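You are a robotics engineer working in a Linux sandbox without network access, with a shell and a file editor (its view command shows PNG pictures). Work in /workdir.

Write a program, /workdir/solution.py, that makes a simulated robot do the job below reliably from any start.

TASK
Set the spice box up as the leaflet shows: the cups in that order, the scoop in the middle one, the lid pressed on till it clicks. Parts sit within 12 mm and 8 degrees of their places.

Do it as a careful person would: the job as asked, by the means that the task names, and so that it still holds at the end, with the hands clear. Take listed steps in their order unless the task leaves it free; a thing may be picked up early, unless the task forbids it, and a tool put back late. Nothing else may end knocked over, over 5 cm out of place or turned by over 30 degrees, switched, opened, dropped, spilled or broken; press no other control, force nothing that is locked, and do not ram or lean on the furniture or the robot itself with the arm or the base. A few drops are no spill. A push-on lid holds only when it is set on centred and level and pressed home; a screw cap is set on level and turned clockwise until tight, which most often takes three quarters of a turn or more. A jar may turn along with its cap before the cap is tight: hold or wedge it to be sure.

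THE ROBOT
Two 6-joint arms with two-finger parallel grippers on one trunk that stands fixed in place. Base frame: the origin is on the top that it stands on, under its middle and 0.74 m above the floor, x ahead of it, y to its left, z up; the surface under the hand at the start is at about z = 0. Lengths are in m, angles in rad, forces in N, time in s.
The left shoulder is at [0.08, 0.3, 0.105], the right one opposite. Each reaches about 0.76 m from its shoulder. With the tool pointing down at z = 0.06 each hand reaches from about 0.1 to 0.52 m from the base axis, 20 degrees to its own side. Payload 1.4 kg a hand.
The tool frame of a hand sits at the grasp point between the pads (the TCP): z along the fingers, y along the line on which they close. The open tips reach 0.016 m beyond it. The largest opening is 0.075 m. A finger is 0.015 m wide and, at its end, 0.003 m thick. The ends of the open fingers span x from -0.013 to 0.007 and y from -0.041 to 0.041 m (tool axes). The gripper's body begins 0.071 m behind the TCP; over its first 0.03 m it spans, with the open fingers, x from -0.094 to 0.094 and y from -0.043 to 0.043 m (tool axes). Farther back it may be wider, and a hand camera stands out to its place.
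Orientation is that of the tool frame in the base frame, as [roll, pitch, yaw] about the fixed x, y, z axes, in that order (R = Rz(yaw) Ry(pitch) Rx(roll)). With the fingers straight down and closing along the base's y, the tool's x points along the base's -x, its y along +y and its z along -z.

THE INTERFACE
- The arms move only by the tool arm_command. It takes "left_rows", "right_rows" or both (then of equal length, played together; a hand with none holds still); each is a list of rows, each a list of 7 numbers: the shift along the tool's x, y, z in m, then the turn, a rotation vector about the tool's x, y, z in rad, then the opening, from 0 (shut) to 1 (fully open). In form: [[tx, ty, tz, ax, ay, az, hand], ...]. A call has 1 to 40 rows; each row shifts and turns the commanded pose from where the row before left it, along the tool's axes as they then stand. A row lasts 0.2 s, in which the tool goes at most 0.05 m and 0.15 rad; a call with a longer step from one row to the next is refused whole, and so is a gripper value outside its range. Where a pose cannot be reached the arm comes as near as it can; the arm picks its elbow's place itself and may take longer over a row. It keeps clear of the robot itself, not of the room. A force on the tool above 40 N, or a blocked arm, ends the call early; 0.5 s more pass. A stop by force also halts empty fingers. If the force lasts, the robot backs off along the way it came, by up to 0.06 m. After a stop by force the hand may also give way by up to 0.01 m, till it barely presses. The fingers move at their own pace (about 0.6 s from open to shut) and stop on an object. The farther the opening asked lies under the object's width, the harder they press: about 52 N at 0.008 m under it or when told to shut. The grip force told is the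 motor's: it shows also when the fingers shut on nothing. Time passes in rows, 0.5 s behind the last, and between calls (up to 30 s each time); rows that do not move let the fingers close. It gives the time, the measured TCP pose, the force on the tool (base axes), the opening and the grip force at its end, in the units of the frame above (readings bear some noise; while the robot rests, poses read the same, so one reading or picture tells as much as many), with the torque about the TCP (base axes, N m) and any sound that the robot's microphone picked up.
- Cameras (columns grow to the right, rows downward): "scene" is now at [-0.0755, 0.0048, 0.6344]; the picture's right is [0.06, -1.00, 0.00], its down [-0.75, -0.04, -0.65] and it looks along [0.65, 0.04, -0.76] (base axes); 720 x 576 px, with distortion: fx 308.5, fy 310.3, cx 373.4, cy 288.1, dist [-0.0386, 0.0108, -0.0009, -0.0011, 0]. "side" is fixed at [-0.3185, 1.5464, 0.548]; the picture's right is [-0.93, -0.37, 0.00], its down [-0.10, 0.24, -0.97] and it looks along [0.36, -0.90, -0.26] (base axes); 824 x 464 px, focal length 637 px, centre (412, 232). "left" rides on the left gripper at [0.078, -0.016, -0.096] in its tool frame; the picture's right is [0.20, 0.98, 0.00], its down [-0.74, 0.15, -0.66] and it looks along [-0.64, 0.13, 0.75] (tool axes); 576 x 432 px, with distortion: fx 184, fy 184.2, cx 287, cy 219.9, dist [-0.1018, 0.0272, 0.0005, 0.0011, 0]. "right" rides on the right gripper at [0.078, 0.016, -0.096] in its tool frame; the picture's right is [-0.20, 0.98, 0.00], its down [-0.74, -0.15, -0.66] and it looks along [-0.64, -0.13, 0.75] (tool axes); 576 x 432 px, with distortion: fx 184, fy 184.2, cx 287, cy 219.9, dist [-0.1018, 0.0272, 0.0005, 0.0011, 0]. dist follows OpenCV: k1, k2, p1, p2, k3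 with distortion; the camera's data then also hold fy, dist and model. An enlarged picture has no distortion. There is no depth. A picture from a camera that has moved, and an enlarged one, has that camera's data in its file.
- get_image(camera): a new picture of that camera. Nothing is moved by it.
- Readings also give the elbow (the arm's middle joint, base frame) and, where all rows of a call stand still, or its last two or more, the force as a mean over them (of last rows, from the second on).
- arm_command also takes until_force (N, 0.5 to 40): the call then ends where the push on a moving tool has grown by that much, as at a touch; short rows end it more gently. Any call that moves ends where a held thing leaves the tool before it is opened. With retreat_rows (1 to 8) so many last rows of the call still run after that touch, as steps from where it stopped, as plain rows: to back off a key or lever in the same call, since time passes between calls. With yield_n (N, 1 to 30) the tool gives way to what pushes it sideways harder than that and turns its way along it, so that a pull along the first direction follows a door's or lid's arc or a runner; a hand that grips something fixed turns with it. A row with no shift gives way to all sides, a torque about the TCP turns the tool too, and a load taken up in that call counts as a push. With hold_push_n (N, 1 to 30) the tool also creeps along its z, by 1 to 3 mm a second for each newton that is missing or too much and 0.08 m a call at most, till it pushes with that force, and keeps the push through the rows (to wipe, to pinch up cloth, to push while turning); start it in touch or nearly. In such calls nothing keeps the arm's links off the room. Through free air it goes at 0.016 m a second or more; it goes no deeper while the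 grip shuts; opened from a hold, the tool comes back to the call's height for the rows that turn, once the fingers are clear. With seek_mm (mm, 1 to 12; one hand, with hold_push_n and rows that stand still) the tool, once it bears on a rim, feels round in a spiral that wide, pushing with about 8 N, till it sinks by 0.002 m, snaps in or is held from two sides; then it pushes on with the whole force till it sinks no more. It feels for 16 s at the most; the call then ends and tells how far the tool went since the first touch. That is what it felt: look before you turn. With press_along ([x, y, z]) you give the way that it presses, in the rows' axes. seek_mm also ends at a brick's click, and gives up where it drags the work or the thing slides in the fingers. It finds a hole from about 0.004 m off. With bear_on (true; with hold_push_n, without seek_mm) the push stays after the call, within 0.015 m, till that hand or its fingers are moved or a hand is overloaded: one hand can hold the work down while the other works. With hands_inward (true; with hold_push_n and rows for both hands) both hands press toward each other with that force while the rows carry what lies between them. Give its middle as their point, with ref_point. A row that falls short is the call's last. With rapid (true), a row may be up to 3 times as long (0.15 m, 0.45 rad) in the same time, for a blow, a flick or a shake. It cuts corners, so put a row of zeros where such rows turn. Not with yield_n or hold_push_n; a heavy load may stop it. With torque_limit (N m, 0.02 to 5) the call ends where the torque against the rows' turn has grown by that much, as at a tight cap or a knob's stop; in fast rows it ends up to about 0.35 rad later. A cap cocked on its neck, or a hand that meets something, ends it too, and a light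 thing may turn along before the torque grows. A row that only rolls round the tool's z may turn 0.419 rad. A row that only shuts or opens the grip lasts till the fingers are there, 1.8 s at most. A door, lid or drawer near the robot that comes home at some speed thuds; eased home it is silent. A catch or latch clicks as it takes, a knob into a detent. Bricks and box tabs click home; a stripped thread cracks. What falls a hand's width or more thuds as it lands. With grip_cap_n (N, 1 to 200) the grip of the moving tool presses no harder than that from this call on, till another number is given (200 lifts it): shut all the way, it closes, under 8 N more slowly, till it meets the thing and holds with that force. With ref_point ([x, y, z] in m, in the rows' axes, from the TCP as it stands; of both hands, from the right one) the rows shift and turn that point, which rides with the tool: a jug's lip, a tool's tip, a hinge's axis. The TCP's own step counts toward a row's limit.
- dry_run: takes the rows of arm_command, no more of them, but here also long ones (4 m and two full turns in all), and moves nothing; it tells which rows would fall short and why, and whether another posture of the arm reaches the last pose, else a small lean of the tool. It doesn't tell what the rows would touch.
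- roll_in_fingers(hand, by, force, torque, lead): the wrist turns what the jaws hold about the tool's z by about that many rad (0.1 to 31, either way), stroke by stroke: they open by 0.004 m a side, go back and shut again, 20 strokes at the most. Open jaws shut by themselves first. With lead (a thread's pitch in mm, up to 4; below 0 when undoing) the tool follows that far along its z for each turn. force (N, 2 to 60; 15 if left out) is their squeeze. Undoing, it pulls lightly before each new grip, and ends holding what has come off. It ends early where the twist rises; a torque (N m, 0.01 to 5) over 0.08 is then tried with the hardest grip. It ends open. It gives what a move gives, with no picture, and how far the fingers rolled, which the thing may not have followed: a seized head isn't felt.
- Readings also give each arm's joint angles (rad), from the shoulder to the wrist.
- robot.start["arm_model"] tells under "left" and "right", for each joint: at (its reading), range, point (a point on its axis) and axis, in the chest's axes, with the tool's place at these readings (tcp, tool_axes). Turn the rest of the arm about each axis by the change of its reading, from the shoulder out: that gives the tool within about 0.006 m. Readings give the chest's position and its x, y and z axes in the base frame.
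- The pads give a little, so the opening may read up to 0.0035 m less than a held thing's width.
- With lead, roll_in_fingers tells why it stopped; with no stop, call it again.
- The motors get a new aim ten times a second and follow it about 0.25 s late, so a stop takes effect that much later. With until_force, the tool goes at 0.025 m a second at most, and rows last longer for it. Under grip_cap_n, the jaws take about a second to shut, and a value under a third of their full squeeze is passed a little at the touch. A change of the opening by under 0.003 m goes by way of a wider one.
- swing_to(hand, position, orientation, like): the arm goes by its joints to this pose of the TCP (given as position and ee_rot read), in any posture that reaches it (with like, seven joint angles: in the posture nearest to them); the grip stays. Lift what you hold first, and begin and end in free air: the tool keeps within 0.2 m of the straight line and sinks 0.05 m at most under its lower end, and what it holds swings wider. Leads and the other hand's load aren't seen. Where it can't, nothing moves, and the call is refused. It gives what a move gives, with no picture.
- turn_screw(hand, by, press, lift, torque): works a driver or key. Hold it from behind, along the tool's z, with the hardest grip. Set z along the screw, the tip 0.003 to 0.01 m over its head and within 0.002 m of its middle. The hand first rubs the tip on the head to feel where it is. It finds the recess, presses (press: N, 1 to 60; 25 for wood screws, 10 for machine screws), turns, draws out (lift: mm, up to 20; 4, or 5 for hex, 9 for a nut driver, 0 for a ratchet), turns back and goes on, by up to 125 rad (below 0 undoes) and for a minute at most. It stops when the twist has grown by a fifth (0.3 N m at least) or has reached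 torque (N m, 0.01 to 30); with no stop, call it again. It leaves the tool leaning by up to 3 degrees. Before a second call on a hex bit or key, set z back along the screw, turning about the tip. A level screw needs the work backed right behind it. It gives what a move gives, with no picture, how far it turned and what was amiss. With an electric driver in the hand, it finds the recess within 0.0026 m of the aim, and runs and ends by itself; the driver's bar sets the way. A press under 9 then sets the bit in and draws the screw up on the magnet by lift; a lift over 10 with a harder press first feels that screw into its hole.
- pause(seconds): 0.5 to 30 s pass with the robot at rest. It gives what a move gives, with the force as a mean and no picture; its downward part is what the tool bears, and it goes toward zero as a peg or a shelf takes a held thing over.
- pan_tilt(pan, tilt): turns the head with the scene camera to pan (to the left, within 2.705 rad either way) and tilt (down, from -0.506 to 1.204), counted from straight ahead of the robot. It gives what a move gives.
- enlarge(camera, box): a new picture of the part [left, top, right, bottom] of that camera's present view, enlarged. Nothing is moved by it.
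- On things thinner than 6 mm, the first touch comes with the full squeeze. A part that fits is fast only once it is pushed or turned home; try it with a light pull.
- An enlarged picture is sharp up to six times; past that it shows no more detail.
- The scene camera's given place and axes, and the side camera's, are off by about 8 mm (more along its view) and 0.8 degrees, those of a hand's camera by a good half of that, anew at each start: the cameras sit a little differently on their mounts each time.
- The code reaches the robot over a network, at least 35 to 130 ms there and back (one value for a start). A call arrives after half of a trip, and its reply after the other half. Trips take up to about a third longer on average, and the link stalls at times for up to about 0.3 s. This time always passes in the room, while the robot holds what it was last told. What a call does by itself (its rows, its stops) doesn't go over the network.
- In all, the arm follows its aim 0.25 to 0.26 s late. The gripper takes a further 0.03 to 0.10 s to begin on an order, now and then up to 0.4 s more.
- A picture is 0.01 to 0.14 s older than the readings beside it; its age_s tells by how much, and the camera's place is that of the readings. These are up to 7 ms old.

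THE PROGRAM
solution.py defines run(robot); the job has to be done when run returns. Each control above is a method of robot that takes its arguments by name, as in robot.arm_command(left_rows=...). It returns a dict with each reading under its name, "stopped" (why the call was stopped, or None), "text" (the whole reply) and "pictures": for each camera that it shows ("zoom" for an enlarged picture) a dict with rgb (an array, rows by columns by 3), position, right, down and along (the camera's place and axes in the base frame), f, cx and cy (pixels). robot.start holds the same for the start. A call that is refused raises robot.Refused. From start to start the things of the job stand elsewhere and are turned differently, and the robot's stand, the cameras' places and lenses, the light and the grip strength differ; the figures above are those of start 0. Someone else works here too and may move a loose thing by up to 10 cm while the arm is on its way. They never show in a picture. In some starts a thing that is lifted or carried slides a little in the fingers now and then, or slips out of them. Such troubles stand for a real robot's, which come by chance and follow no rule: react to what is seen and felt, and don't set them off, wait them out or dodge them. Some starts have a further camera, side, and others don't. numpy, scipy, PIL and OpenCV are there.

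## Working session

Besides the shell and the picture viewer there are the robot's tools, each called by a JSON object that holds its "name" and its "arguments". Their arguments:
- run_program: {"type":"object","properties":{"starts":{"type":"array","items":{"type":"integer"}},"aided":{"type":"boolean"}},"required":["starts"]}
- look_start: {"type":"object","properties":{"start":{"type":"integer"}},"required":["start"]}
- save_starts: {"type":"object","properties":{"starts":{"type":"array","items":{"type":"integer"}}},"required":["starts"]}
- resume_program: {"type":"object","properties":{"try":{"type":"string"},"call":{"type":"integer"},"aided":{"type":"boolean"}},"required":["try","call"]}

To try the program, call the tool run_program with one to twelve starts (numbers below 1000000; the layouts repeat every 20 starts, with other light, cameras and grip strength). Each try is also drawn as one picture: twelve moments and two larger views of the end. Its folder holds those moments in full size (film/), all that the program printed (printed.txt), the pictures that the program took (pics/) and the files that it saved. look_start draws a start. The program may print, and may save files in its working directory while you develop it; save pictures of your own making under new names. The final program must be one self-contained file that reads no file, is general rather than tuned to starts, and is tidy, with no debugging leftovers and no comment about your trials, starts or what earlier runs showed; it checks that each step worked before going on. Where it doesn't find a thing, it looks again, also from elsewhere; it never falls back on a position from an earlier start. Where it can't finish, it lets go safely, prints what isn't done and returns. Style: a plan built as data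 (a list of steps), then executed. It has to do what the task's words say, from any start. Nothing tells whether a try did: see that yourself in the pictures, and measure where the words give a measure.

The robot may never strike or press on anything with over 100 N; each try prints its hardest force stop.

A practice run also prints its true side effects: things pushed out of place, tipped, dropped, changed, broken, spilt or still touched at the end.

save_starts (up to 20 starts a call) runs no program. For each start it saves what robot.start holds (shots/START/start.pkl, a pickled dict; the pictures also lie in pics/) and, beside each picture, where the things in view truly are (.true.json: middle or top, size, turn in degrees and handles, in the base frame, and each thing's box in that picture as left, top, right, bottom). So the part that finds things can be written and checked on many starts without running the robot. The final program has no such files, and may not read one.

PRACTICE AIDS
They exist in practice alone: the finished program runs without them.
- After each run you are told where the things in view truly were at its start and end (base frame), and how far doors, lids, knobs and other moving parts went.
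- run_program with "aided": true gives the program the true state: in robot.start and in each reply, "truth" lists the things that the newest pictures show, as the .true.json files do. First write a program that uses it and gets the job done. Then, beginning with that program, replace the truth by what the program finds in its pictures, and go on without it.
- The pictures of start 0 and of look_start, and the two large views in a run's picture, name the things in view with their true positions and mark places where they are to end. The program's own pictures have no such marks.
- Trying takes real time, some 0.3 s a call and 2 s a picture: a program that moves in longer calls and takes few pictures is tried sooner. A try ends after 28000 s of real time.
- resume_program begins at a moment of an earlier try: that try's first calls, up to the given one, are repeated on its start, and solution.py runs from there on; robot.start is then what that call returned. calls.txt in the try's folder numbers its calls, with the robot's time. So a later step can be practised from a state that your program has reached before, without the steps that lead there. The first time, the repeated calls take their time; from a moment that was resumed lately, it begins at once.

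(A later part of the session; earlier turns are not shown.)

{"name": "run_program", "arguments": {"starts": [5], "aided": true}}

```text
start 5: the program ran to its end; ended at 0 s after 7 calls; force stops 0; side effects: none; picture: runs/002_start5/film.png
truly, at the start (base frame, m): round spice tin middle [0.378, -0.036, 0.025], turned -87.0 degrees; turmeric cup middle [0.377, 0.317, 0.025], turned 47.0 degrees; red chilli cup middle [0.481, 0.267, 0.025], turned -171.0 degrees; coconut cup middle [0.422, 0.146, 0.025], turned -136.0 degrees; mustard seed cup middle [0.19, 0.101, 0.021], turned -97.0 degrees; pink salt cup middle [0.391, 0.429, 0.021], turned -157.0 degrees; cardamom cup middle [0.291, 0.209, 0.025], turned -15.0 degrees; cumin cup middle [0.161, 0.251, 0.021], turned 108.0 degrees; spice scoop middle [0.251, -0.204, 0.01], turned -126.0 degrees; spice tin lid middle [0.391, -0.333, 0.023], turned 82.0 degrees; teal tray middle [0.363, -0.308, 0.006], turned -93.0 degrees; blue tray middle [0.389, 0.225, 0.006], turned -90.0 degrees; leaflet middle [0.649, 0.0, 0.133], turned -90.0 degrees
truly, at the end (base frame, m): round spice tin middle [0.378, -0.036, 0.025], turned -87.0 degrees; turmeric cup middle [0.377, 0.317, 0.025], turned 47.0 degrees; red chilli cup middle [0.481, 0.267, 0.025], turned -171.0 degrees; coconut cup middle [0.422, 0.146, 0.025], turned -136.0 degrees; mustard seed cup middle [0.19, 0.101, 0.021], turned -97.0 degrees; pink salt cup middle [0.391, 0.429, 0.021], turned -157.0 degrees; cardamom cup middle [0.291, 0.209, 0.025], turned -15.0 degrees; cumin cup middle [0.161, 0.251, 0.021], turned 108.0 degrees; spice scoop middle [0.251, -0.204, 0.01], turned -126.0 degrees; spice tin lid middle [0.391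, -0.333, 0.023], turned 82.0 degrees; teal tray middle [0.363, -0.308, 0.006], turned -93.0 degrees; blue tray middle [0.389, 0.225, 0.006], turned -90.0 degrees; leaflet middle [0.649, 0.0, 0.133], turned -90.0 degrees
, 'left_grip_width', 'left_gripper_force', 'left_joint angles', 'left_elbow', 'right_position', 'right_ee_rot', 'right_ft_force', 'right_torque', 'right_grip_width', 'right_gripper_force', 'right_joint angles', 'right_elbow', 'chest position', 'chest axes', 'head pan, tilt', 'truth', 'pictures', 'arm_model'])
<class 'list'>
[{'name': 'round spice tin', 'centre': [0.378, -0.036, 0.025], 'size': [0.184, 0.184, 0.05], 'yaw': -87.0, 'tilt': 0, 'foot_top_z': [0.0, 0.05]}, {'name': 'turmeric cup', 'centre': [0.377, 0.317, 0.025], 'size': [0.057, 0.055, 0.042], 'yaw': 47.0, 'tilt': 0, 'foot_top_z': [0.004, 0.046]}, {'name': 'red chilli cup', 'centre': [0.481, 0.267, 0.025], 'size': [0.057, 0.055, 0.042], 'yaw': -171.0, 'tilt': 0, 'foot_top_z': [0.004, 0.046]}, {'name': 'coconut cup', 'centre': [0.422, 0.146, 0.025], 'size': [0.057, 0.055, 0.042], 'yaw': -136.0, 'tilt': 0, 'foot_top_z': [0.004, 0.046]}, {'name': 'mustard seed cup', 'centre': [0.19, 0.101, 0.021], 'size': [0.057, 0.055, 0.042], 'yaw': -97.0, 'tilt': 0, 'foot_top_z': [0.0, 0.042]}, {'name': 'pink salt cup', 'centre': [0.391, 0.429, 0.021], 'size': [0.057, 0.055, 0.042], 'yaw': -157.0, 'tilt': 0, 'foot_top_z': [0.0, 0.042]}, {'name': 'cardamom cup', 'centre': [0.291, 0.209, 0.025], 'size': [0.057, 0.055, 0.042], 'yaw': -15.0, 'tilt': 0, 'foot_top_z': [0.004, 0.046]}, {'name': 'cumin cup', 'centre': [0.161, 0.251, 0.021], 'size': [0.057, 0.055, 0.042], 'yaw': 108.0, 'tilt': 0, 'foot_top_z': [0.0, 0.042]}, {'name': 'spice scoop', 'centre': [0.251, -0.204, 0.01], 'size': [0.044, 0.023, 0.012], 'yaw':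 -126.0, 'tilt': 0, 'foot_top_z': [0.004, 0.016]}, {'name': 'spice tin lid', 'centre': [0.391, -0.333, 0.023], 'size': [0.193, 0.193, 0.037], 'yaw': 82.0, 'tilt': 0, 'foot_top_z': [0.004, 0.041]}, {'name': 'teal tray', 'centre': [0.363, -0.308, 0.006], 'size': [0.28, 0.26, 0.012], 'yaw': -93.0, 'tilt': 0, 'foot_top_z': [0.0, 0.012]}, {'name': 'blue tray', 'centre': [0.389, 0.225, 0.006], 'size': [0.27, 0.26, 0.012], 'yaw': -90.0, 'tilt': 0, 'foot_top_z': [0.0, 0.012]}, {'name': 'leaflet', 'centre': [0.649, 0.0, 0.133], 'size': [0.42, 0.193, 0.265], 'yaw': -90.0, 'tilt': 0, 'foot_top_z': [0.0, 0.265]}]
3.08 times; it has an f, cx and cy of its own
{'position': array([-8.27e-02,  4.00e-04,  6.25e-01]), 'right': array([ 0.0061, -1.    ,  0.    ]), 'down': array([-0.8263, -0.005 , -0.5632]), 'along': array([ 0.5631,  0.0034, -0.8263]), 'f': 1196.8, 'cx': 354.0, 'cy': 773.5, 'age_s': 0.035, 'rgb': (579, 720, 3)}
```

```bash
cd /workdir; ls -R runs/002_start5; cat runs/002_start5/calls.txt; head -c 1500 runs/002_start5/printed.txt
```

```text
runs/002_start5:
calls.txt
film
film.png
pics
printed.txt
solution.py

runs/002_start5/film:
00_0s.png
01_0s.png
02_0s.png
03_0s.png
04_0s.png
05_0s.png
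06_0s.png
07_0s.png
08_0s.png
09_0s.png
10_0s.png
11_0s.png

runs/002_start5/pics:
000_left.json
000_left.png
000_right.json
000_right.png
000_scene.json
000_scene.png
000_side.json
000_side.png
001_zoom.json
001_zoom.png
002_zoom.json
002_zoom.png
003_zoom.json
003_zoom.png
004_zoom.json
004_zoom.png
005_zoom.json
005_zoom.png
006_zoom.json
006_zoom.png
007_zoom.json
007_zoom.png
1 0.1 s enlarge
2 0.2 s enlarge
3 0.2 s enlarge
4 0.3 s enlarge
5 0.4 s enlarge
6 0.4 s enlarge
7 0.5 s enlarge
dict_keys(['stopped', 'text', 't', 'left_position', 'left_ee_rot', 'left_ft_force', 'left_torque', 'left_grip_width', 'left_gripper_force', 'left_joint angles', 'left_elbow', 'right_position', 'right_ee_rot', 'right_ft_force', 'right_torque', 'right_grip_width', 'right_gripper_force', 'right_joint angles', 'right_elbow', 'chest position', 'chest axes', 'head pan, tilt', 'truth', 'pictures', 'arm_model'])
<class 'list'>
[{'name': 'round spice tin', 'centre': [0.378, -0.036, 0.025], 'size': [0.184, 0.184, 0.05], 'yaw': -87.0, 'tilt': 0, 'foot_top_z': [0.0, 0.05]}, {'name': 'turmeric cup', 'centre': [0.377, 0.317, 0.025], 'size': [0.057, 0.055, 0.042], 'yaw': 47.0, 'tilt': 0, 'foot_top_z': [0.004, 0.046]}, {'name': 'red chilli cup', 'centre': [0.481, 0.267, 0.025], 'size': [0.057, 0.055, 0.042], 'yaw': -171.0, 'tilt': 0, 'foot_top_z': [0.004, 0.046]}, {'name': 'coconut cup', 'centre': [0.422, 0.146, 0.025], 'size': [0.057, 0.055, 0.042], 'yaw': -136.0, 'tilt': 0, 'foot_top_z': [0.004, 0.046]}, {'name': 'mustard seed cup', 'centre': [0.19, 0.101, 0.021], 'size': [0.057, 0.055, 0.042], 'yaw': -97.0, 'tilt': 0, 'foot_top_z': [0.0, 0.042]}, {'name': 'pink salt cup', 'centre': [0.391, 0.429, 0.021], 'size': [0.057, 0.055, 0.042], 'yaw': -157.0, 'tilt': 0, 'foot_top_z': [0.0, 0.042]}, {'name':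 'cardamom cup', 'centre': [0.291, 0.209, 0.025], 'size': [0.057, 0.055, 0.042], 'yaw': -15.0, 'tilt': 0, 'foot_top_z': [0.004, 0.046]}, {'name': 'cumin cup', 'centre': [0.161, 0.251, 0.021], 'si
```

View /workdir/runs/002_start5/pics/001_zoom.png

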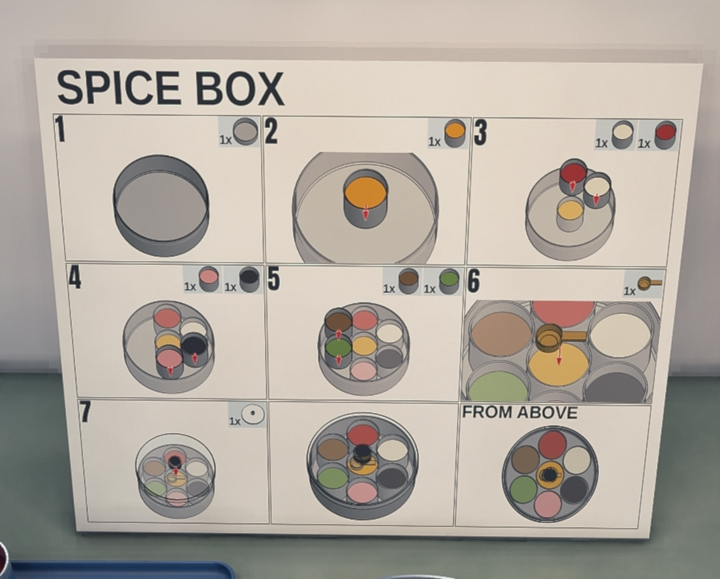

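```bash
cd /workdir; cat > mont.py <<'EOF'
import sys
from PIL import Image
def mont(files,out,cols=2,scale=1.0):
    ims=[Image.open(f).convert('RGB') if isinstance(f,str) else Image.fromarray(f) for f in files]
    ims=[i.resize((int(i.width*scale),int(i.height*scale)),Image.LANCZOS) for i in ims]
    w=max(i.width for i in ims);h=max(i.height for i in ims)
    rows=(len(ims)+cols-1)//cols
    M=Image.new('RGB',(w*cols,h*rows))
    for k,i in enumerate(ims): M.paste(i,((k%cols)*w,(k//cols)*h))
    M.save(out)
if __name__=='__main__':
    mont(sys.argv[4:],sys.argv[1],int(sys.argv[2]),float(sys.argv[3]))
EOF
python3 mont.py pics/a.png 2 1 runs/002_start5/pics/00[2-7]_zoom.png
```

```text
(no output)
```

View /workdir/pics/a.png

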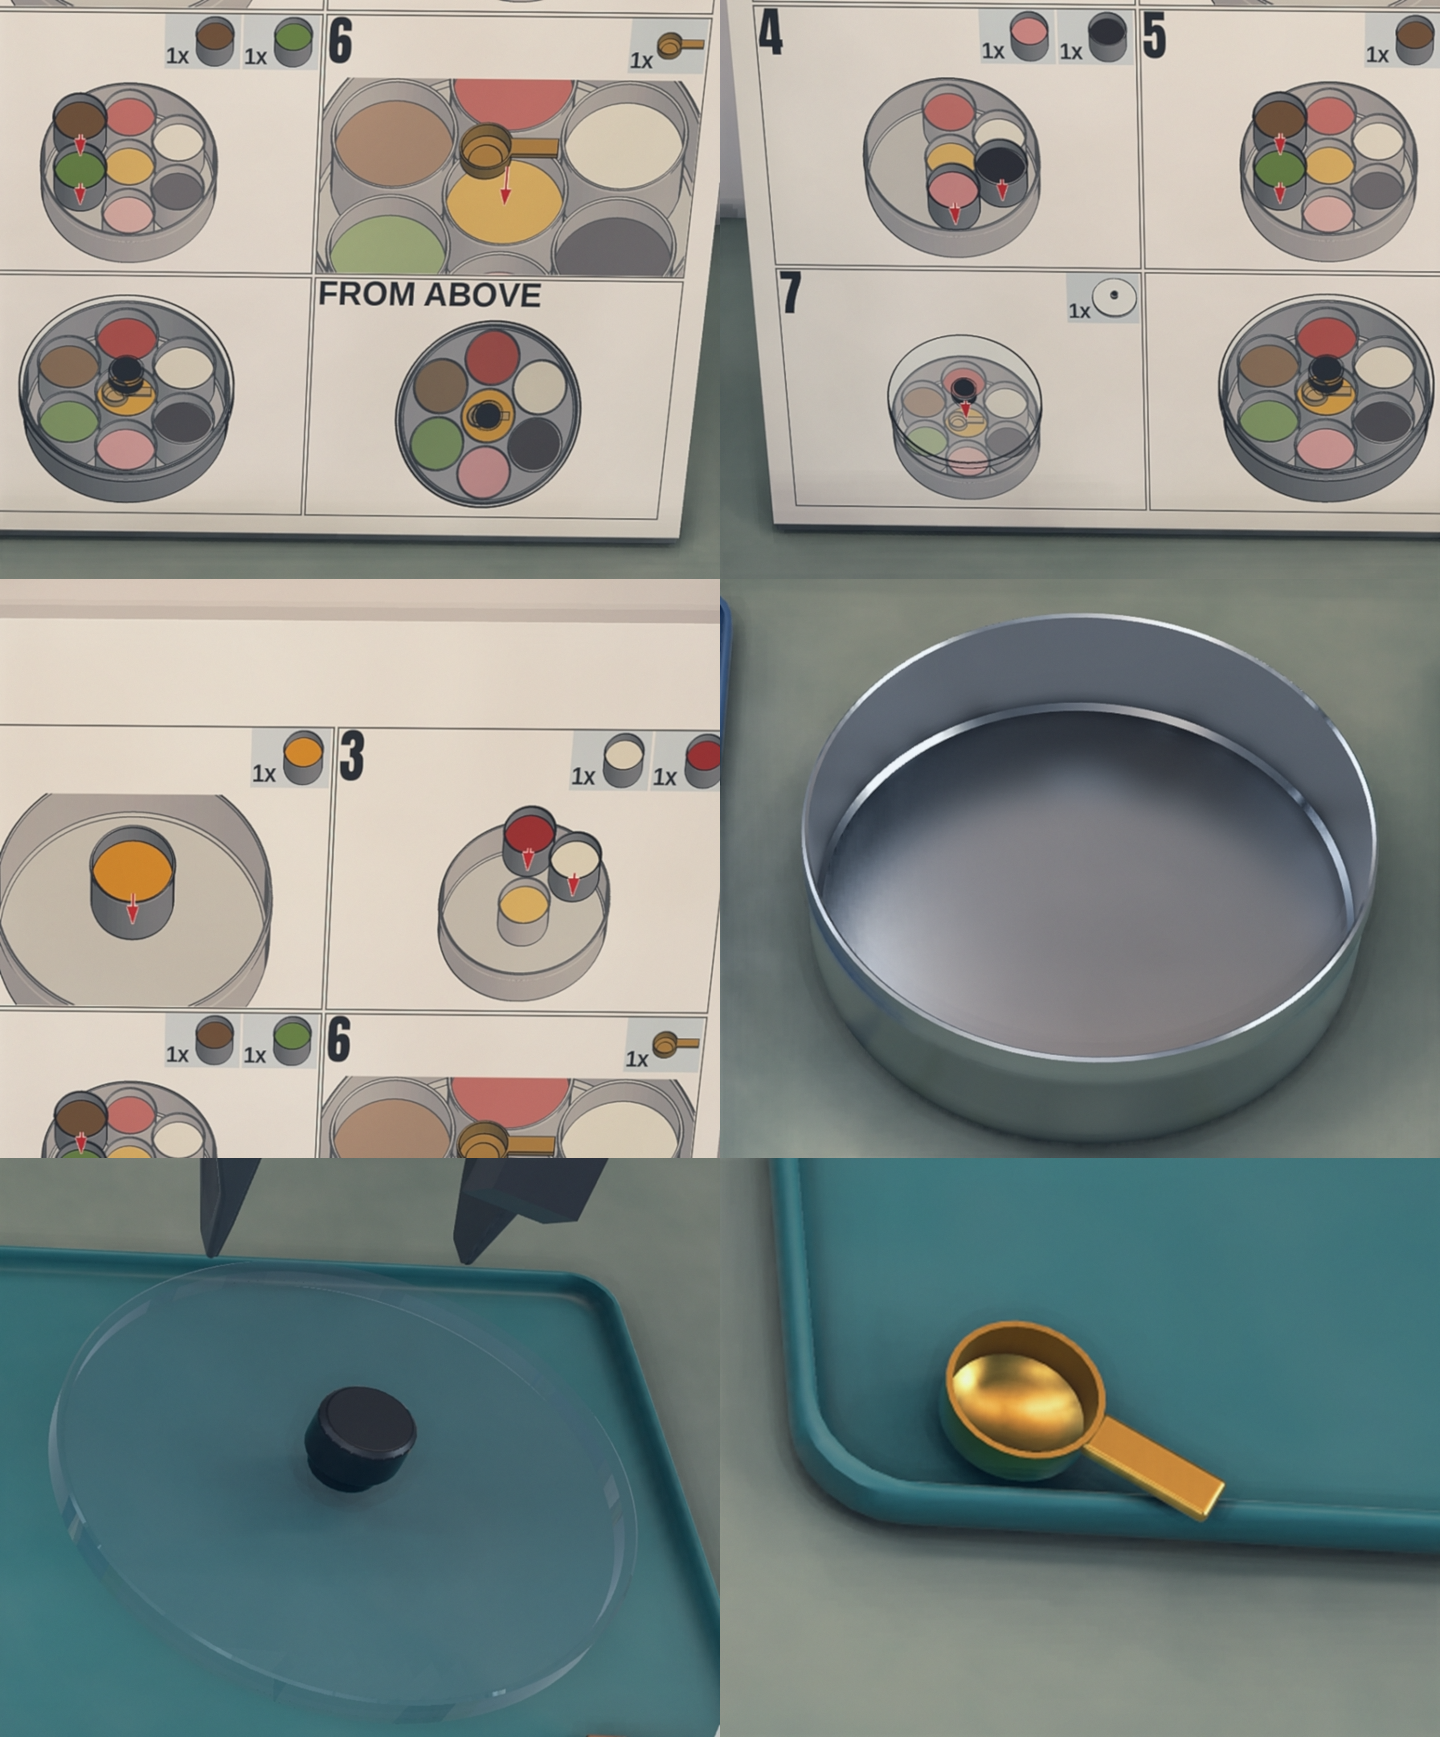

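{"name": "look_start", "arguments": {"start": 5}}

```text
t: 0.0
left_position: [0.399, 0.2978, 0.1207]
left_ee_rot: [-3.136, 0.005, -3.136]
left_ft_force: [-0.4, -0.2, 0.0]
left_torque: [-0.01, -0.04, 0.0]
left_grip_width: 0.0753
left_gripper_force: 0.0
left_joint angles: [0.003, 0.429, 0.0, 1.316, 1.391, 1.566, 0.009]
left_elbow: [0.1909, 0.2973, 0.3437]
right_position: [0.3965, -0.2977, 0.1312]
right_ee_rot: [3.138, -0.004, 3.136]
right_ft_force: [-0.7, -0.5, -0.2]
right_torque: [-0.02, -0.01, 0.02]
right_grip_width: 0.075
right_gripper_force: 0.1
right_joint angles: [0.005, 0.433, 0.0, 1.271, 1.442, 1.567, 0.009]
right_elbow: [0.1916, -0.3011, 0.346]
chest position: [-0.0, -0.0, 0.105]
chest axes: [[1.0, 0.0, 0.0], [0.0, 1.0, 0.0], [0.0, 0.0, 1.0]]
head pan, tilt: [0.005, 0.972]
pictures: runs/003_start5/pics/000_scene.png, runs/003_start5/pics/000_right.png, runs/003_start5/pics/000_left.png, runs/003_start5/pics/000_side.png
```

View /workdir/runs/002_start5/film.png

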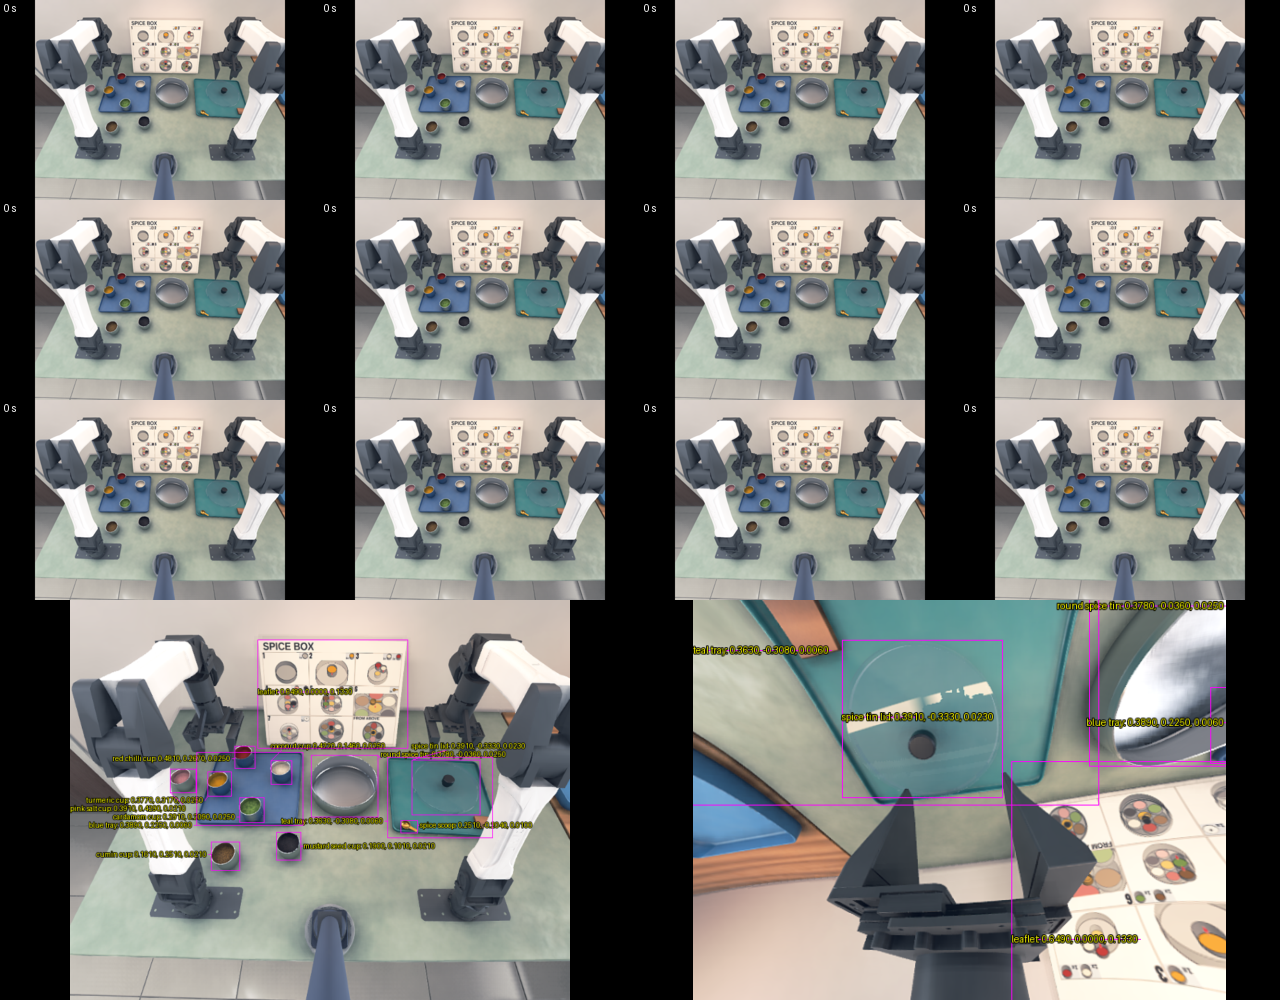

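```bash
cd /workdir; python3 -c "
import json,numpy as np
from PIL import Image
from mont import mont
ims=[]
for s in range(20):
    T=json.load(open(f'shots/{s}/pics/000_scene.true.json'))['things']
    b=[t for t in T if t['name']=='leaflet'][0]['box']
    im=Image.open(f'shots/{s}/pics/000_scene.png').crop(b).resize((400,300),Image.LANCZOS)
    ims.append(np.array(im))
mont(ims,'pics/a.png',4)
"
```

```text
(no output)
```

View /workdir/pics/a.png

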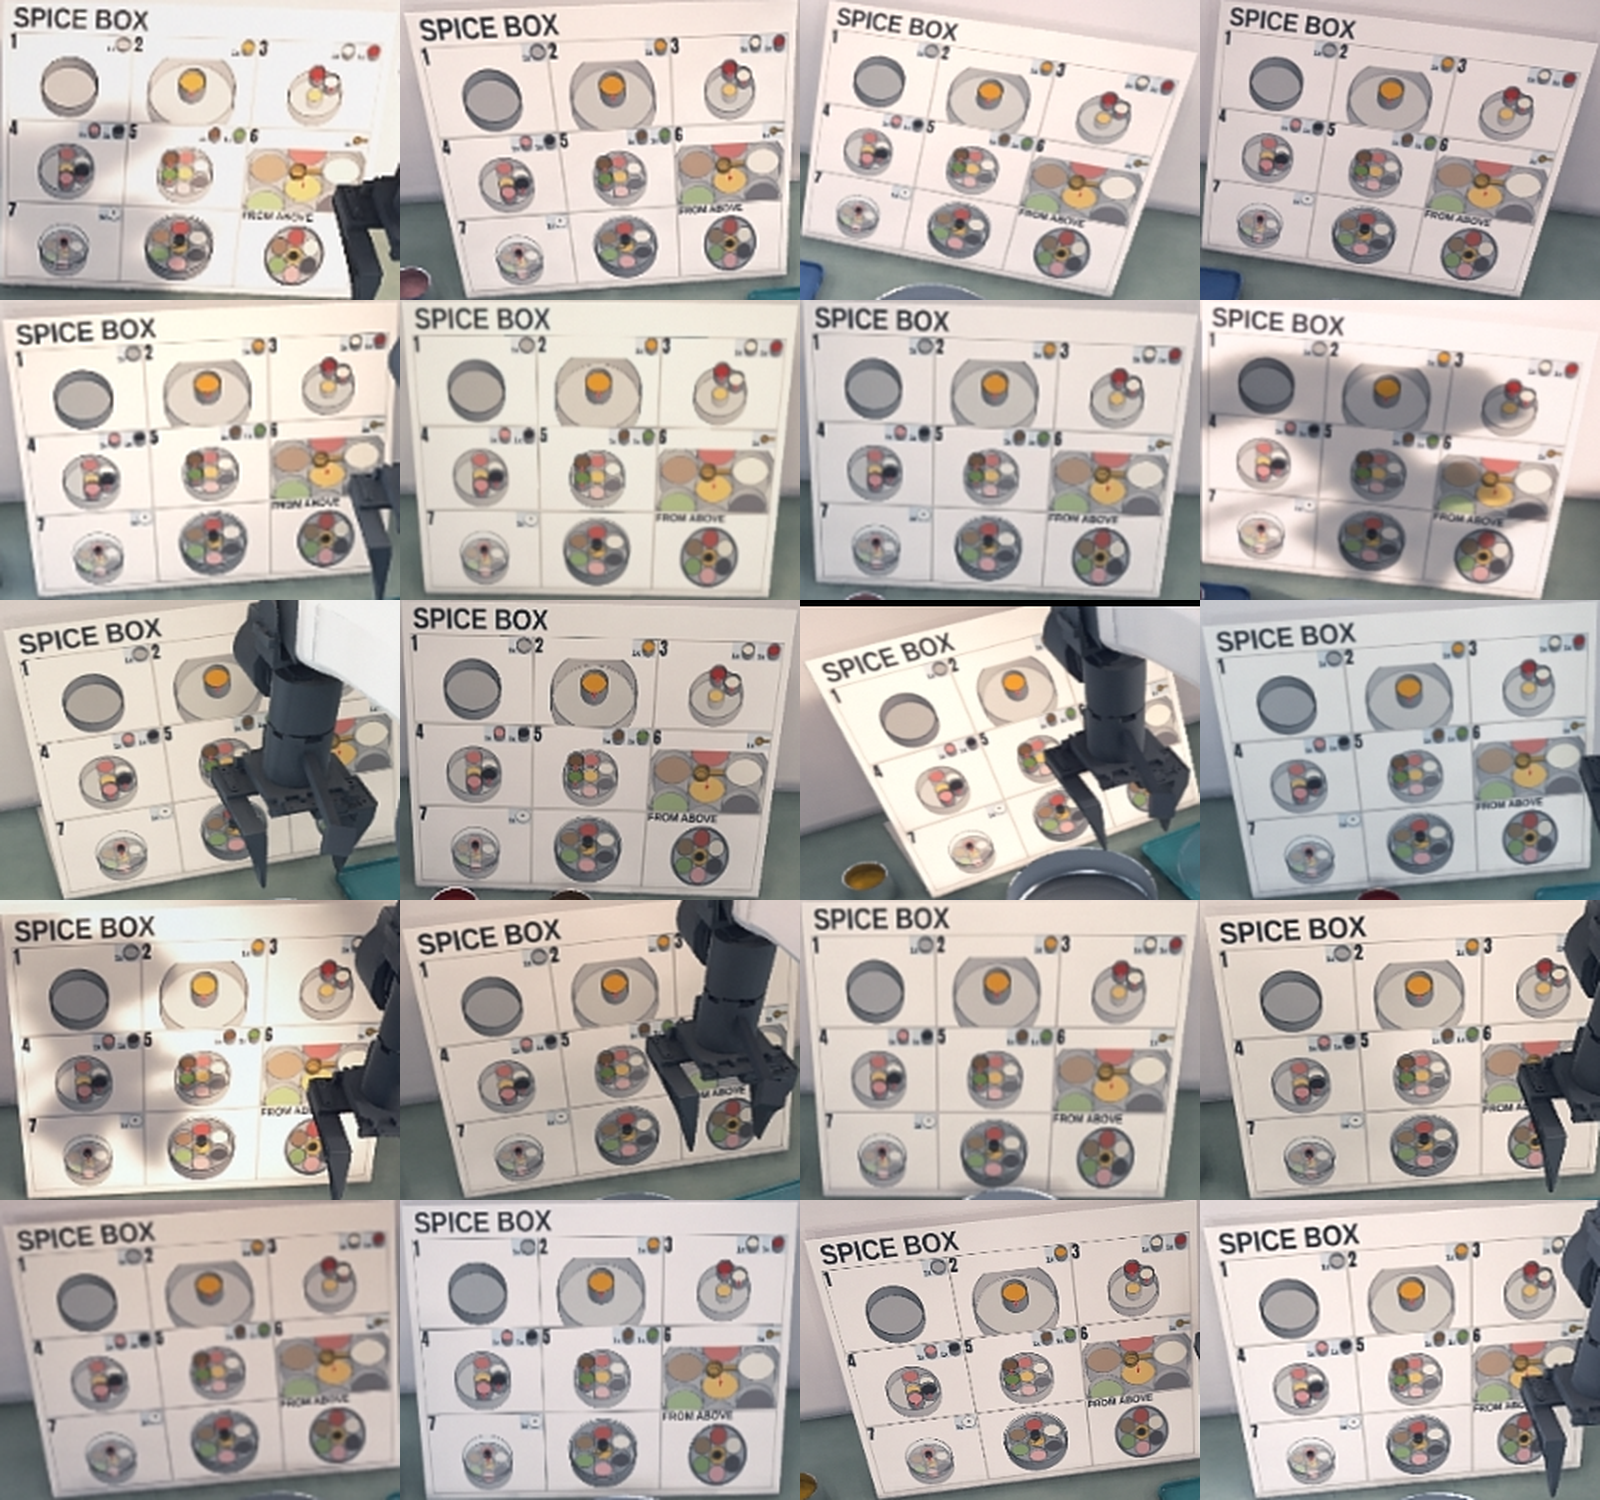

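```bash
cd /workdir
cat > solution.py <<'EOF'
import numpy as np, pickle, time
from scipy.spatial.transform import Rotation as Rot
np.set_printoptions(precision=4,suppress=True,linewidth=200)
def run(robot):
    s=robot.start
    def show(tag,r):
        print(tag,r['t'],np.array(r['left_position']),np.array(r['left_ee_rot']),r['left_ft_force'],r['left_grip_width'],r['left_joint angles'],r['stopped'],list(r.get('pictures',{}).keys()))
    show('start',s)
    t0=time.time()
    r=robot.arm_command(left_rows=[[0,0,0,0,0,0,1]]); show('zero',r); print(r['text']); print(time.time()-t0)
    for i in range(2):
        r=robot.arm_command(left_rows=[[0,0,0,0,0,0,1]]); show('zero',r)
    r=robot.arm_command(left_rows=[[0,0,-0.02,0,0,0,1]]*2); show('up40',r)
    r=robot.pause(seconds=1); show('pause',r)
    r=robot.arm_command(left_rows=[[0,0,0,0,0,0,1]]); show('zero',r)
    for i in range(5):
        r=robot.arm_command(left_rows=[[0.001,0,0,0,0,0,1]]); show('x+1',r)
    for i in range(5):
        r=robot.arm_command(left_rows=[[0,0.001,0,0,0,0,1]]); show('y+1',r)
    for i in range(6):
        r=robot.arm_command(left_rows=[[0,-0.001,0,0,0,0,1]]); show('y-1',r)
    for i in range(5):
        r=robot.arm_command(left_rows=[[0,0,0.002,0,0,0,1]]); show('z+2',r)
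    r=robot.arm_command(left_rows=[[0,-0.03,0,0,0,0,1]]*5); show('y-150',r)
    r=robot.pause(seconds=1); show('pause',r)
    r=robot.arm_command(left_rows=[[0,0.03,0,0,0,0,1]]*5); show('y+150',r)
    r=robot.dry_run(left_rows=[[-0.3,0,0,0,0,0,1]]); print(r)
    r=robot.swing_to(hand='left',position=[0.3,0.3,0.2],orientation=[np.pi,0,np.pi]); show('swing',r);print(r['text'])
    r=robot.arm_command(left_rows=[[0,0,0,0,0,0,0]]); show('shut',r)
    print(time.time()-t0)
EOF
```

```text
(no output)
```

{"name": "run_program", "arguments": {"starts": [5], "aided": true}}

```text
start 5: the program crashed; ended at 26 s after 32 calls; force stops 0; side effects: none; picture: runs/004_start5/film.png
truly, at the start (base frame, m): round spice tin middle [0.378, -0.036, 0.025], turned -87.0 degrees; turmeric cup middle [0.377, 0.317, 0.025], turned 47.0 degrees; red chilli cup middle [0.481, 0.267, 0.025], turned -171.0 degrees; coconut cup middle [0.422, 0.146, 0.025], turned -136.0 degrees; mustard seed cup middle [0.19, 0.101, 0.021], turned -97.0 degrees; pink salt cup middle [0.391, 0.429, 0.021], turned -157.0 degrees; cardamom cup middle [0.291, 0.209, 0.025], turned -15.0 degrees; cumin cup middle [0.161, 0.251, 0.021], turned 108.0 degrees; spice scoop middle [0.251, -0.204, 0.01], turned -126.0 degrees; spice tin lid middle [0.391, -0.333, 0.023], turned 82.0 degrees; teal tray middle [0.363, -0.308, 0.006], turned -93.0 degrees; blue tray middle [0.389, 0.225, 0.006], turned -90.0 degrees; leaflet middle [0.649, 0.0, 0.133], turned -90.0 degrees
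truly, at the end (base frame, m): round spice tin middle [0.378, -0.036, 0.025], turned -87.0 degrees; turmeric cup middle [0.377, 0.317, 0.025], turned 47.0 degrees; red chilli cup middle [0.481, 0.267, 0.025], turned -171.0 degrees; coconut cup middle [0.422, 0.146, 0.025], turned -136.0 degrees; mustard seed cup middle [0.19, 0.101, 0.021], turned -97.0 degrees; pink salt cup middle [0.391, 0.429, 0.021], turned -157.0 degrees; cardamom cup middle [0.291, 0.209, 0.025], turned -15.0 degrees; cumin cup middle [0.161, 0.251, 0.021], turned 108.0 degrees; spice scoop middle [0.251, -0.204, 0.01], turned -126.0 degrees; spice tin lid middle [0.391, -0.333, 0.023], turned 82.0 degrees; teal tray middle [0.363, -0.308, 0.006], turned -93.0 degrees; blue tray middle [0.389, 0.225, 0.006], turned -90.0 degrees; leaflet middle [0.649, 0.0, 0.133], turned -90.0 degrees
, 'centre': [0.378, -0.036, 0.025], 'size': [0.184, 0.184, 0.05], 'yaw': -87.0, 'tilt': 0, 'foot_top_z': [0.0, 0.05]}, {'name': 'turmeric cup', 'centre': [0.377, 0.317, 0.025], 'size': [0.057, 0.055, 0.042], 'yaw': 47.0, 'tilt': 0, 'foot_top_z': [0.004, 0.046]}, {'name': 'red chilli cup', 'centre': [0.481, 0.267, 0.025], 'size': [0.057, 0.055, 0.042], 'yaw': -171.0, 'tilt': 0, 'foot_top_z': [0.004, 0.046]}, {'name': 'coconut cup', 'centre': [0.422, 0.146, 0.025], 'size': [0.057, 0.055, 0.042], 'yaw': -136.0, 'tilt': 0, 'foot_top_z': [0.004, 0.046]}, {'name': 'mustard seed cup', 'centre': [0.19, 0.101, 0.021], 'size': [0.057, 0.055, 0.042], 'yaw': -97.0, 'tilt': 0, 'foot_top_z': [0.0, 0.042]}, {'name': 'pink salt cup', 'centre': [0.391, 0.429, 0.021], 'size': [0.057, 0.055, 0.042], 'yaw': -157.0, 'tilt': 0, 'foot_top_z': [0.0, 0.042]}, {'name': 'cardamom cup', 'centre': [0.291, 0.209, 0.025], 'size': [0.057, 0.055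, 0.042], 'yaw': -15.0, 'tilt': 0, 'foot_top_z': [0.004, 0.046]}, {'name': 'cumin cup', 'centre': [0.161, 0.251, 0.021], 'size': [0.057, 0.055, 0.042], 'yaw': 108.0, 'tilt': 0, 'foot_top_z': [0.0, 0.042]}, {'name': 'spice scoop', 'centre': [0.251, -0.204, 0.01], 'size': [0.044, 0.023, 0.012], 'yaw': -126.0, 'tilt': 0, 'foot_top_z': [0.004, 0.016]}, {'name': 'spice tin lid', 'centre': [0.391, -0.333, 0.023], 'size': [0.193, 0.193, 0.037], 'yaw': 82.0, 'tilt': 0, 'foot_top_z': [0.004, 0.041]}, {'name': 'teal tray', 'centre': [0.363, -0.308, 0.006], 'size': [0.28, 0.26, 0.012], 'yaw': -93.0, 'tilt': 0, 'foot_top_z': [0.0, 0.012]}, {'name': 'blue tray', 'centre': [0.389, 0.225, 0.006], 'size': [0.27, 0.26, 0.012], 'yaw': -90.0, 'tilt': 0, 'foot_top_z': [0.0, 0.012]}, {'name': 'leaflet', 'centre': [0.649, 0.0, 0.133], 'size': [0.42, 0.193, 0.265], 'yaw': -90.0, 'tilt': 0, 'foot_top_z': [0.0, 0.265]}], 'pictures': {}}
Traceback (most recent call last):
  File "solution.py", line 28, in run
    r=robot.swing_to(hand='left',position=[0.3,0.3,0.2],orientation=[np.pi,0,np.pi]); show('swing',r);print(r['text'])
Refused: it found no way there; nothing moved
```

```bash
cd /workdir; d=$(ls -d runs/* | tail -1); echo $d; cat $d/printed.txt | cut -c1-900; ls $d/pics | head -20
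```

```text
runs/004_start5
start 0.0 [0.399  0.2978 0.1207] [-3.136  0.005 -3.136] [-0.4, -0.2, 0.0] 0.0753 [0.003, 0.429, 0.0, 1.316, 1.391, 1.566, 0.009] None ['scene', 'right', 'left', 'side']
zero 0.8 [0.399  0.2978 0.1208] [-3.136  0.005 -3.136] [1.3, 0.1, 0.6] 0.0753 [0.003, 0.429, 0.0, 1.316, 1.391, 1.566, 0.009] None []
t: 0.8
left_position: [0.399, 0.2978, 0.1208]
left_ee_rot: [-3.136, 0.005, -3.136]
left_ft_force: [1.3, 0.1, 0.6]
left_mean force: [0.27, 0.12, 0.51]
left_torque: [0.03, 0.01, -0.01]
left_grip_width: 0.0753
left_gripper_force: 0.1
left_joint angles: [0.003, 0.429, 0.0, 1.316, 1.391, 1.566, 0.009]
left_elbow: [0.1912, 0.2972, 0.3434]
right_position: [0.3965, -0.2976, 0.1313]
right_ee_rot: [3.138, -0.004, 3.136]
right_ft_force: [0.1, 0.8, 0.3]
right_mean force: [0.06, -0.07, 0.03]
right_torque: [0.0, -0.01, 0.02]
right_grip_width: 0.075
right_gripper_force: 0.0
right_joint angles: [0.005, 0.433, 0.0, 1.271, 1.442, 1.567, 0.009]
right_elbow: [0.1916, -0.3011, 0.346]
left joints allow a turn about the tool's z of: [2.094, -2.094]
chest position: [-0.0, -0.0, 0.105]
chest axes: [[1.0, 0.0, 0.0], [0.0, 1.0, 0.0], [0.0, 0.0, 1.0]]
head pan, tilt: [0.005, 0.972]
0.9315066337585449
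zero 1.6 [0.399  0.2978 0.1208] [-3.136  0.005 -3.136] [-1.2, -0.2, -0.1] 0.0753 [0.003, 0.429, 0.0, 1.316, 1.391, 1.566, 0.009] None []
zero 2.3 [0.399  0.2978 0.1208] [-3.136  0.005 -3.136] [0.7, 0.2, -0.4] 0.0753 [0.003, 0.429, 0.0, 1.316, 1.391, 1.566, 0.009] None []
up40 3.2 [0.399  0.2973 0.1544] [-3.137  0.007 -3.138] [-3.8, -0.1, -2.7] 0.0753 [0.003, 0.449, 0.0, 1.154, 1.531, 1.566, 0.009] None []
pause 4.8 [0.3991 0.2973 0.1545] [-3.137  0.007 -3.138] [-2.3, -0.6, -1.1] 0.0753 [0.003, 0.449, 0.0, 1.154, 1.531, 1.566, 0.009] None []
zero 5.5 [0.3991 0.2973 0.1545] [-3.137  0.009 -3.138] [-2.3, -0.2, -0.6] 0.0753 [0.003, 0.449, 0.0, 1.154, 1.531, 1.566, 0.009] None []
x+1 6.3 [0.3989 0.2973 0.1545] [-3.137  0.007 -3.138] [0.9, 0.3, 0.2] 0.0753 [0.003, 0.449, 0.0, 1.155, 1.531, 1.566, 0.009] None []
x+1 7.0 [0.3968 0.2975 0.1533] [-3.137  0.002 -3.138] [4.9, 0.0, 1.5] 0.0753 [0.003, 0.443, 0.0, 1.169, 1.529, 1.566, 0.009] None []
x+1 7.8 [0.3951 0.2966 0.1533] [-3.137  0.    -3.14 ] [3.8, -1.1, 2.1] 0.0753 [0.007, 0.436, 0.0, 1.176, 1.527, 1.566, 0.009] None []
x+1 8.5 [0.395  0.2966 0.1533] [-3.137  0.    -3.14 ] [3.7, 0.8, 0.6] 0.0753 [0.007, 0.436, 0.0, 1.178, 1.527, 1.566, 0.009] None []
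x+1 9.3 [0.3934 0.297  0.1528] [-3.137  0.    -3.14 ] [3.4, 0.3, 1.1] 0.0753 [0.005, 0.429, 0.0, 1.19, 1.524, 1.566, 0.009] None []
y+1 10.0 [0.3931 0.2976 0.1525] [-3.137  0.    -3.136] [3.7, -0.1, 1.1] 0.0753 [0.003, 0.428, 0.0, 1.194, 1.52, 1.566, 0.007] None []
y+1 10.8 [0.3934 0.2983 0.1526] [-3.137  0.    -3.134] [1.0, 0.5, -0.1] 0.0753 [0.002, 0.428, 0.0, 1.194, 1.52, 1.566, 0.007] None []
y+1 11.5 [0.3934 0.2991 0.1523] [-3.137  0.002 -3.134] [-0.4, -0.5, -0.1] 0.0753 [0.0, 0.428, 0.0, 1.194, 1.518, 1.566, 0.007] None []
y+1 12.2 [0.3931 0.3002 0.1524] [-3.137  0.    -3.134] [-1.9, -0.5, -2.1] 0.0753 [-0.003, 0.428, 0.0, 1.196, 1.518, 1.566, 0.005] None []
y+1 13.0 [0.3932 0.3009 0.1524] [-3.137  0.002 -3.133] [2.9, -0.3, 0.6] 0.0753 [-0.005, 0.426, 0.0, 1.196, 1.518, 1.566, 0.002] None []
y-1 13.8 [0.3931 0.3006 0.1525] [-3.137  0.002 -3.134] [1.8, -0.4, 0.2] 0.0753 [-0.005, 0.426, 0.0, 1.196, 1.518, 1.566, 0.002] None []
y-1 14.5 [0.3932 0.2998 0.1526] [-3.137  0.001 -3.136] [1.8, -0.4, -0.4] 0.0753 [-0.002, 0.426, 0.0, 1.196, 1.518, 1.566, 0.003] None []
y-1 15.2 [0.3932 0.2998 0.1526] [-3.137  0.001 -3.136] [0.3, 1.2, -0.9] 0.0753 [-0.002, 0.426, 0.0, 1.196, 1.518, 1.566, 0.003] None []
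y-1 16.0 [0.394  0.2992 0.1535] [-3.136  0.005 -3.138] [-3.1, -0.3, -0.6] 0.0753 [0.0, 0.426, 0.0, 1.19, 1.518, 1.566, 0.003] None []
y-1 16.7 [0.3944 0.2974 0.1533] [-3.137  0.005  3.142] [-1.2, 0.2, -0.9] 0.0753 [0.003, 0.426, 0.0, 1.19, 1.518, 1.566, 0.005] None []
y-1 17.5 [0.3943 0.2961 0.1534] [-3.137  0.005  3.142] [-1.2, -0.4, -0.1] 0.0753 [0.009, 0.426, 0.0, 1.19, 1.518, 1.566, 0.009] None []
z+2 18.2 [0.3941 0.2966 0.1518] [-3.137  0.004 -3.14 ] [0.5, -0.8, 0.5] 0.0753 [0.007, 0.426, 0.0, 1.197, 1.513, 1.566, 0.009] None []
z+2 18.9 [0.3936 0.2963 0.1486] [-3.136  0.002 -3.14 ] [3.4, -0.4, 0.9] 0.0753 [0.007, 0.426, 0.0, 1.213, 1.501, 1.566, 0.009] None []
z+2 19.7 [0.393  0.2964 0.1456] [-3.136  0.    -3.14 ] [2.4, 0.1, 2.1] 0.0753 [0.007, 0.422, 0.0, 1.229, 1.491, 1.566, 0.009] None []
z+2 20.4 [0.3926 0.2959 0.144 ] [-3.136  0.    -3.14 ] [2.4, -0.3, 0.8] 0.0753 [0.009, 0.419, 0.0, 1.241, 1.482, 1.566, 0.01] None []
z+2 21.2 [0.3924 0.2962 0.1421] [-3.136  0.    -3.14 ] [3.0, -0.1, 1.6] 0.0753 [0.007, 0.415, 0.0, 1.253, 1.473, 1.566, 0.01] None []
y-150 22.7 [0.393  0.149  0.1434] [-3.128  0.009 -3.14 ] [-3.4, 1.9, -2.2] 0.0753 [0.377, 0.545, 0.0, 1.054, 1.531, 1.562, 0.379] None []
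pause 24.3 [0.3931 0.1487 0.1435] [-3.128  0.009 -3.141] [-2.5, 0.2, -1.2] 0.0753 [0.377, 0.545, 0.0, 1.054, 1.529, 1.56, 0.377] None []
y+150 25.8 [0.3926 0.2939 0.1427] [-3.137  0.    -3.133] [2.9, 1.0, 0.3] 0.0753 [0.012, 0.417, 0.0, 1.248, 1.477, 1.566, 0.021] None []
{'stopped': None, 'text': 'left hand would fall short: row 1 (row 1: joint 4 at its end (1 is at the shoulder); short by 0.271 m and 0.0 rad; no clear posture reaches the last pose from here)', 'left hand would fall short': 'row 1 (row 1: joint 4 at its end (1 is at the shoulder); short by 0.271 m and 0.0 rad; no clear posture reaches the last pose from here)', 'truth': [{'name': 'round spice tin', 'centre': [0.378, -0.036, 0.025], 'size': [0.184, 0.184, 0.05], 'yaw': -87.0, 'tilt': 0, 'foot_top_z': [0.0, 0.05]}, {'name': 'turmeric cup', 'centre': [0.377, 0.317, 0.025], 'size': [0.057, 0.055, 0.042], 'yaw': 47.0, 'tilt': 0, 'foot_top_z': [0.004, 0.046]}, {'name': 'red chilli cup', 'centre': [0.481, 0.267, 0.025], 'size': [0.057, 0.055, 0.042], 'yaw': -171.0, 'tilt': 0, 'foot_top_z': [0.004, 0.046]}, {'name': 'coconut cup', 'centre': [0.422, 0.146, 0.025], 'size': [0.057, 0.055, 0.042], '
Traceback (most recent call last):
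  File "solution.py", line 28, in run
    r=robot.swing_to(hand='left',position=[0.3,0.3,0.2],orientation=[np.pi,0,np.pi]); show('swing',r);print(r['text'])
Refused: it found no way there; nothing moved
000_left.json
000_left.png
000_right.json
000_right.png
000_scene.json
000_scene.png
000_side.json
000_side.png
```

```bash
cd /workdir; cat > kin.py <<'EOF'
import numpy as np
from scipy.spatial.transform import Rotation as Rot
def rot(v): return Rot.from_rotvec(v).as_matrix()
def logr(R): return Rot.from_matrix(R).as_rotvec()
class Kin:
    def __init__(s,m,chest):
        idx=[0,1,3,4,5,6]
        s.q0=np.array(m['at'])[idx]; s.lim=np.array(m['range'])[idx]
        s.pt=np.array(m['point'])[idx]+chest; ax=np.array(m['axis'])[idx]; s.ax=ax/np.linalg.norm(ax,axis=1)[:,None]
        s.p0=np.array(m['tcp'])+chest
        u,_,vt=np.linalg.svd(np.array(m['tool_axes']).T); s.R0=u@vt
    def fk(s,q,jac=False):
        R=np.eye(3);t=np.zeros(3);A=[];P=[]
        for i in range(6):
            a=R@s.ax[i];p=R@s.pt[i]+t;A.append(a);P.append(p)
            Q=rot(a*(q[i]-s.q0[i])); R=Q@R; t=Q@(t-p)+p
        p=R@s.p0+t
        if jac:
            A=np.array(A);P=np.array(P)
            return p,R@s.R0,np.vstack([np.cross(A,p-P).T,A.T]),P
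        return p,R@s.R0
    def ik(s,p,R,q=None):
        q=s.q0.copy() if q is None else q.copy()
        for it in range(60):
            pp,RR,J,_=s.fk(q,True)
            e=np.r_[p-pp,logr(R@RR.T)]
            if np.abs(e).max()<1e-5: break
            d=np.linalg.solve(J.T@J+1e-5*np.eye(6),J.T@e)
            d*=min(1,0.4/np.abs(d).max())
            q=np.clip(q+d,s.lim[:,0],s.lim[:,1]); q[2]=max(q[2],0.3)
        return q,np.linalg.norm(e[:3])+0.1*np.linalg.norm(e[3:])
EOF
python3 -c "
import pickle,numpy as np
from kin import *
s=pickle.load(open('shots/5/start.pkl','rb'))
K=Kin(s['arm_model']['left'],np.array([0,0,.105]))
print(K.fk(K.q0)); print(Rot.from_euler('xyz',s['left_ee_rot']).as_matrix())
print(K.fk(np.array([0.377, 0.545, 1.054, 1.529, 1.56, 0.377])))
D=np.diag([-1.,1,-1])
for z in [0.01,0.04,0.07,0.1,0.13,0.16,0.2,0.25]:
    row=[]
    for r in np.arange(0.1,0.66,0.04):
        ok=[]
        for t in range(-40,71,5):
            q,e=K.ik(np.array([0.06+r,0.3,z]),rot([0,-np.radians(t),0])@D)
            if e<1e-3: ok.append(t)
        row.append('%3d:%-3d'%(min(ok),max(ok)) if ok else '   -   ')
    print(z,' '.join(row))
print('    ',' '.join('%7.2f'%r for r in np.arange(0.1,0.66,0.04)))
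"

```

```text
(array([0.399 , 0.2976, 0.1208]), array([[-0.9999788 , -0.00438809,  0.00481062],
       [-0.00441161,  0.99997832, -0.00488928],
       [-0.00478906, -0.0049104 , -0.99997648]]))
[[-0.99997186 -0.00556457  0.0050311 ]
 [-0.00559255  0.99996888 -0.00556457]
 [-0.00499998 -0.00559255 -0.99997186]]
(array([0.39356263, 0.14862301, 0.14316675]), array([[-9.99962964e-01,  8.56318500e-05,  8.60596258e-03],
       [-4.34613350e-05,  9.99887506e-01, -1.49991289e-02],
       [-8.60627886e-03, -1.49989475e-02, -9.99850471e-01]]))
0.01 -40:35  -40:45  -40:50  -40:50  -35:55  -30:65  -20:70  -15:70   -5:70    0:70   10:70   20:70   30:70   35:70   45:70 
0.04 -40:40  -40:50  -40:60  -35:60  -30:65  -25:70  -15:70  -10:70   -5:70    5:70   10:70   20:70   30:70   40:70   50:70 
0.07 -40:45  -40:50  -35:60  -30:70  -25:70  -20:70  -15:70   -5:70    0:70    5:70   15:70   25:70   35:70   40:70   50:70 
0.1 -30:50  -30:55  -25:65  -20:70  -15:70  -10:70   -5:70    0:70    5:70   10:70   20:70   25:70   35:70   45:70   55:70 
0.13 -10:55  -15:60  -15:70  -10:70  -10:70   -5:70    0:70    5:70   10:70   15:70   20:70   30:70   40:70   45:70   55:70 
0.16   5:60    0:65   -5:70   -5:70    0:70    0:70    5:70   10:70   15:70   20:70   25:70   35:70   40:70   50:70   60:70 
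0.2  25:65   15:70   10:70   10:70   10:70   10:70   10:70   15:70   20:70   25:70   30:70   40:70   45:70   55:70   65:70 
0.25  40:70   30:70   25:70   20:70   20:70   20:70   20:70   25:70   30:70   35:70   40:70   45:70   55:70   60:70   70:70 
        0.10    0.14    0.18    0.22    0.26    0.30    0.34    0.38    0.42    0.46    0.50    0.54    0.58    0.62    0.66
```

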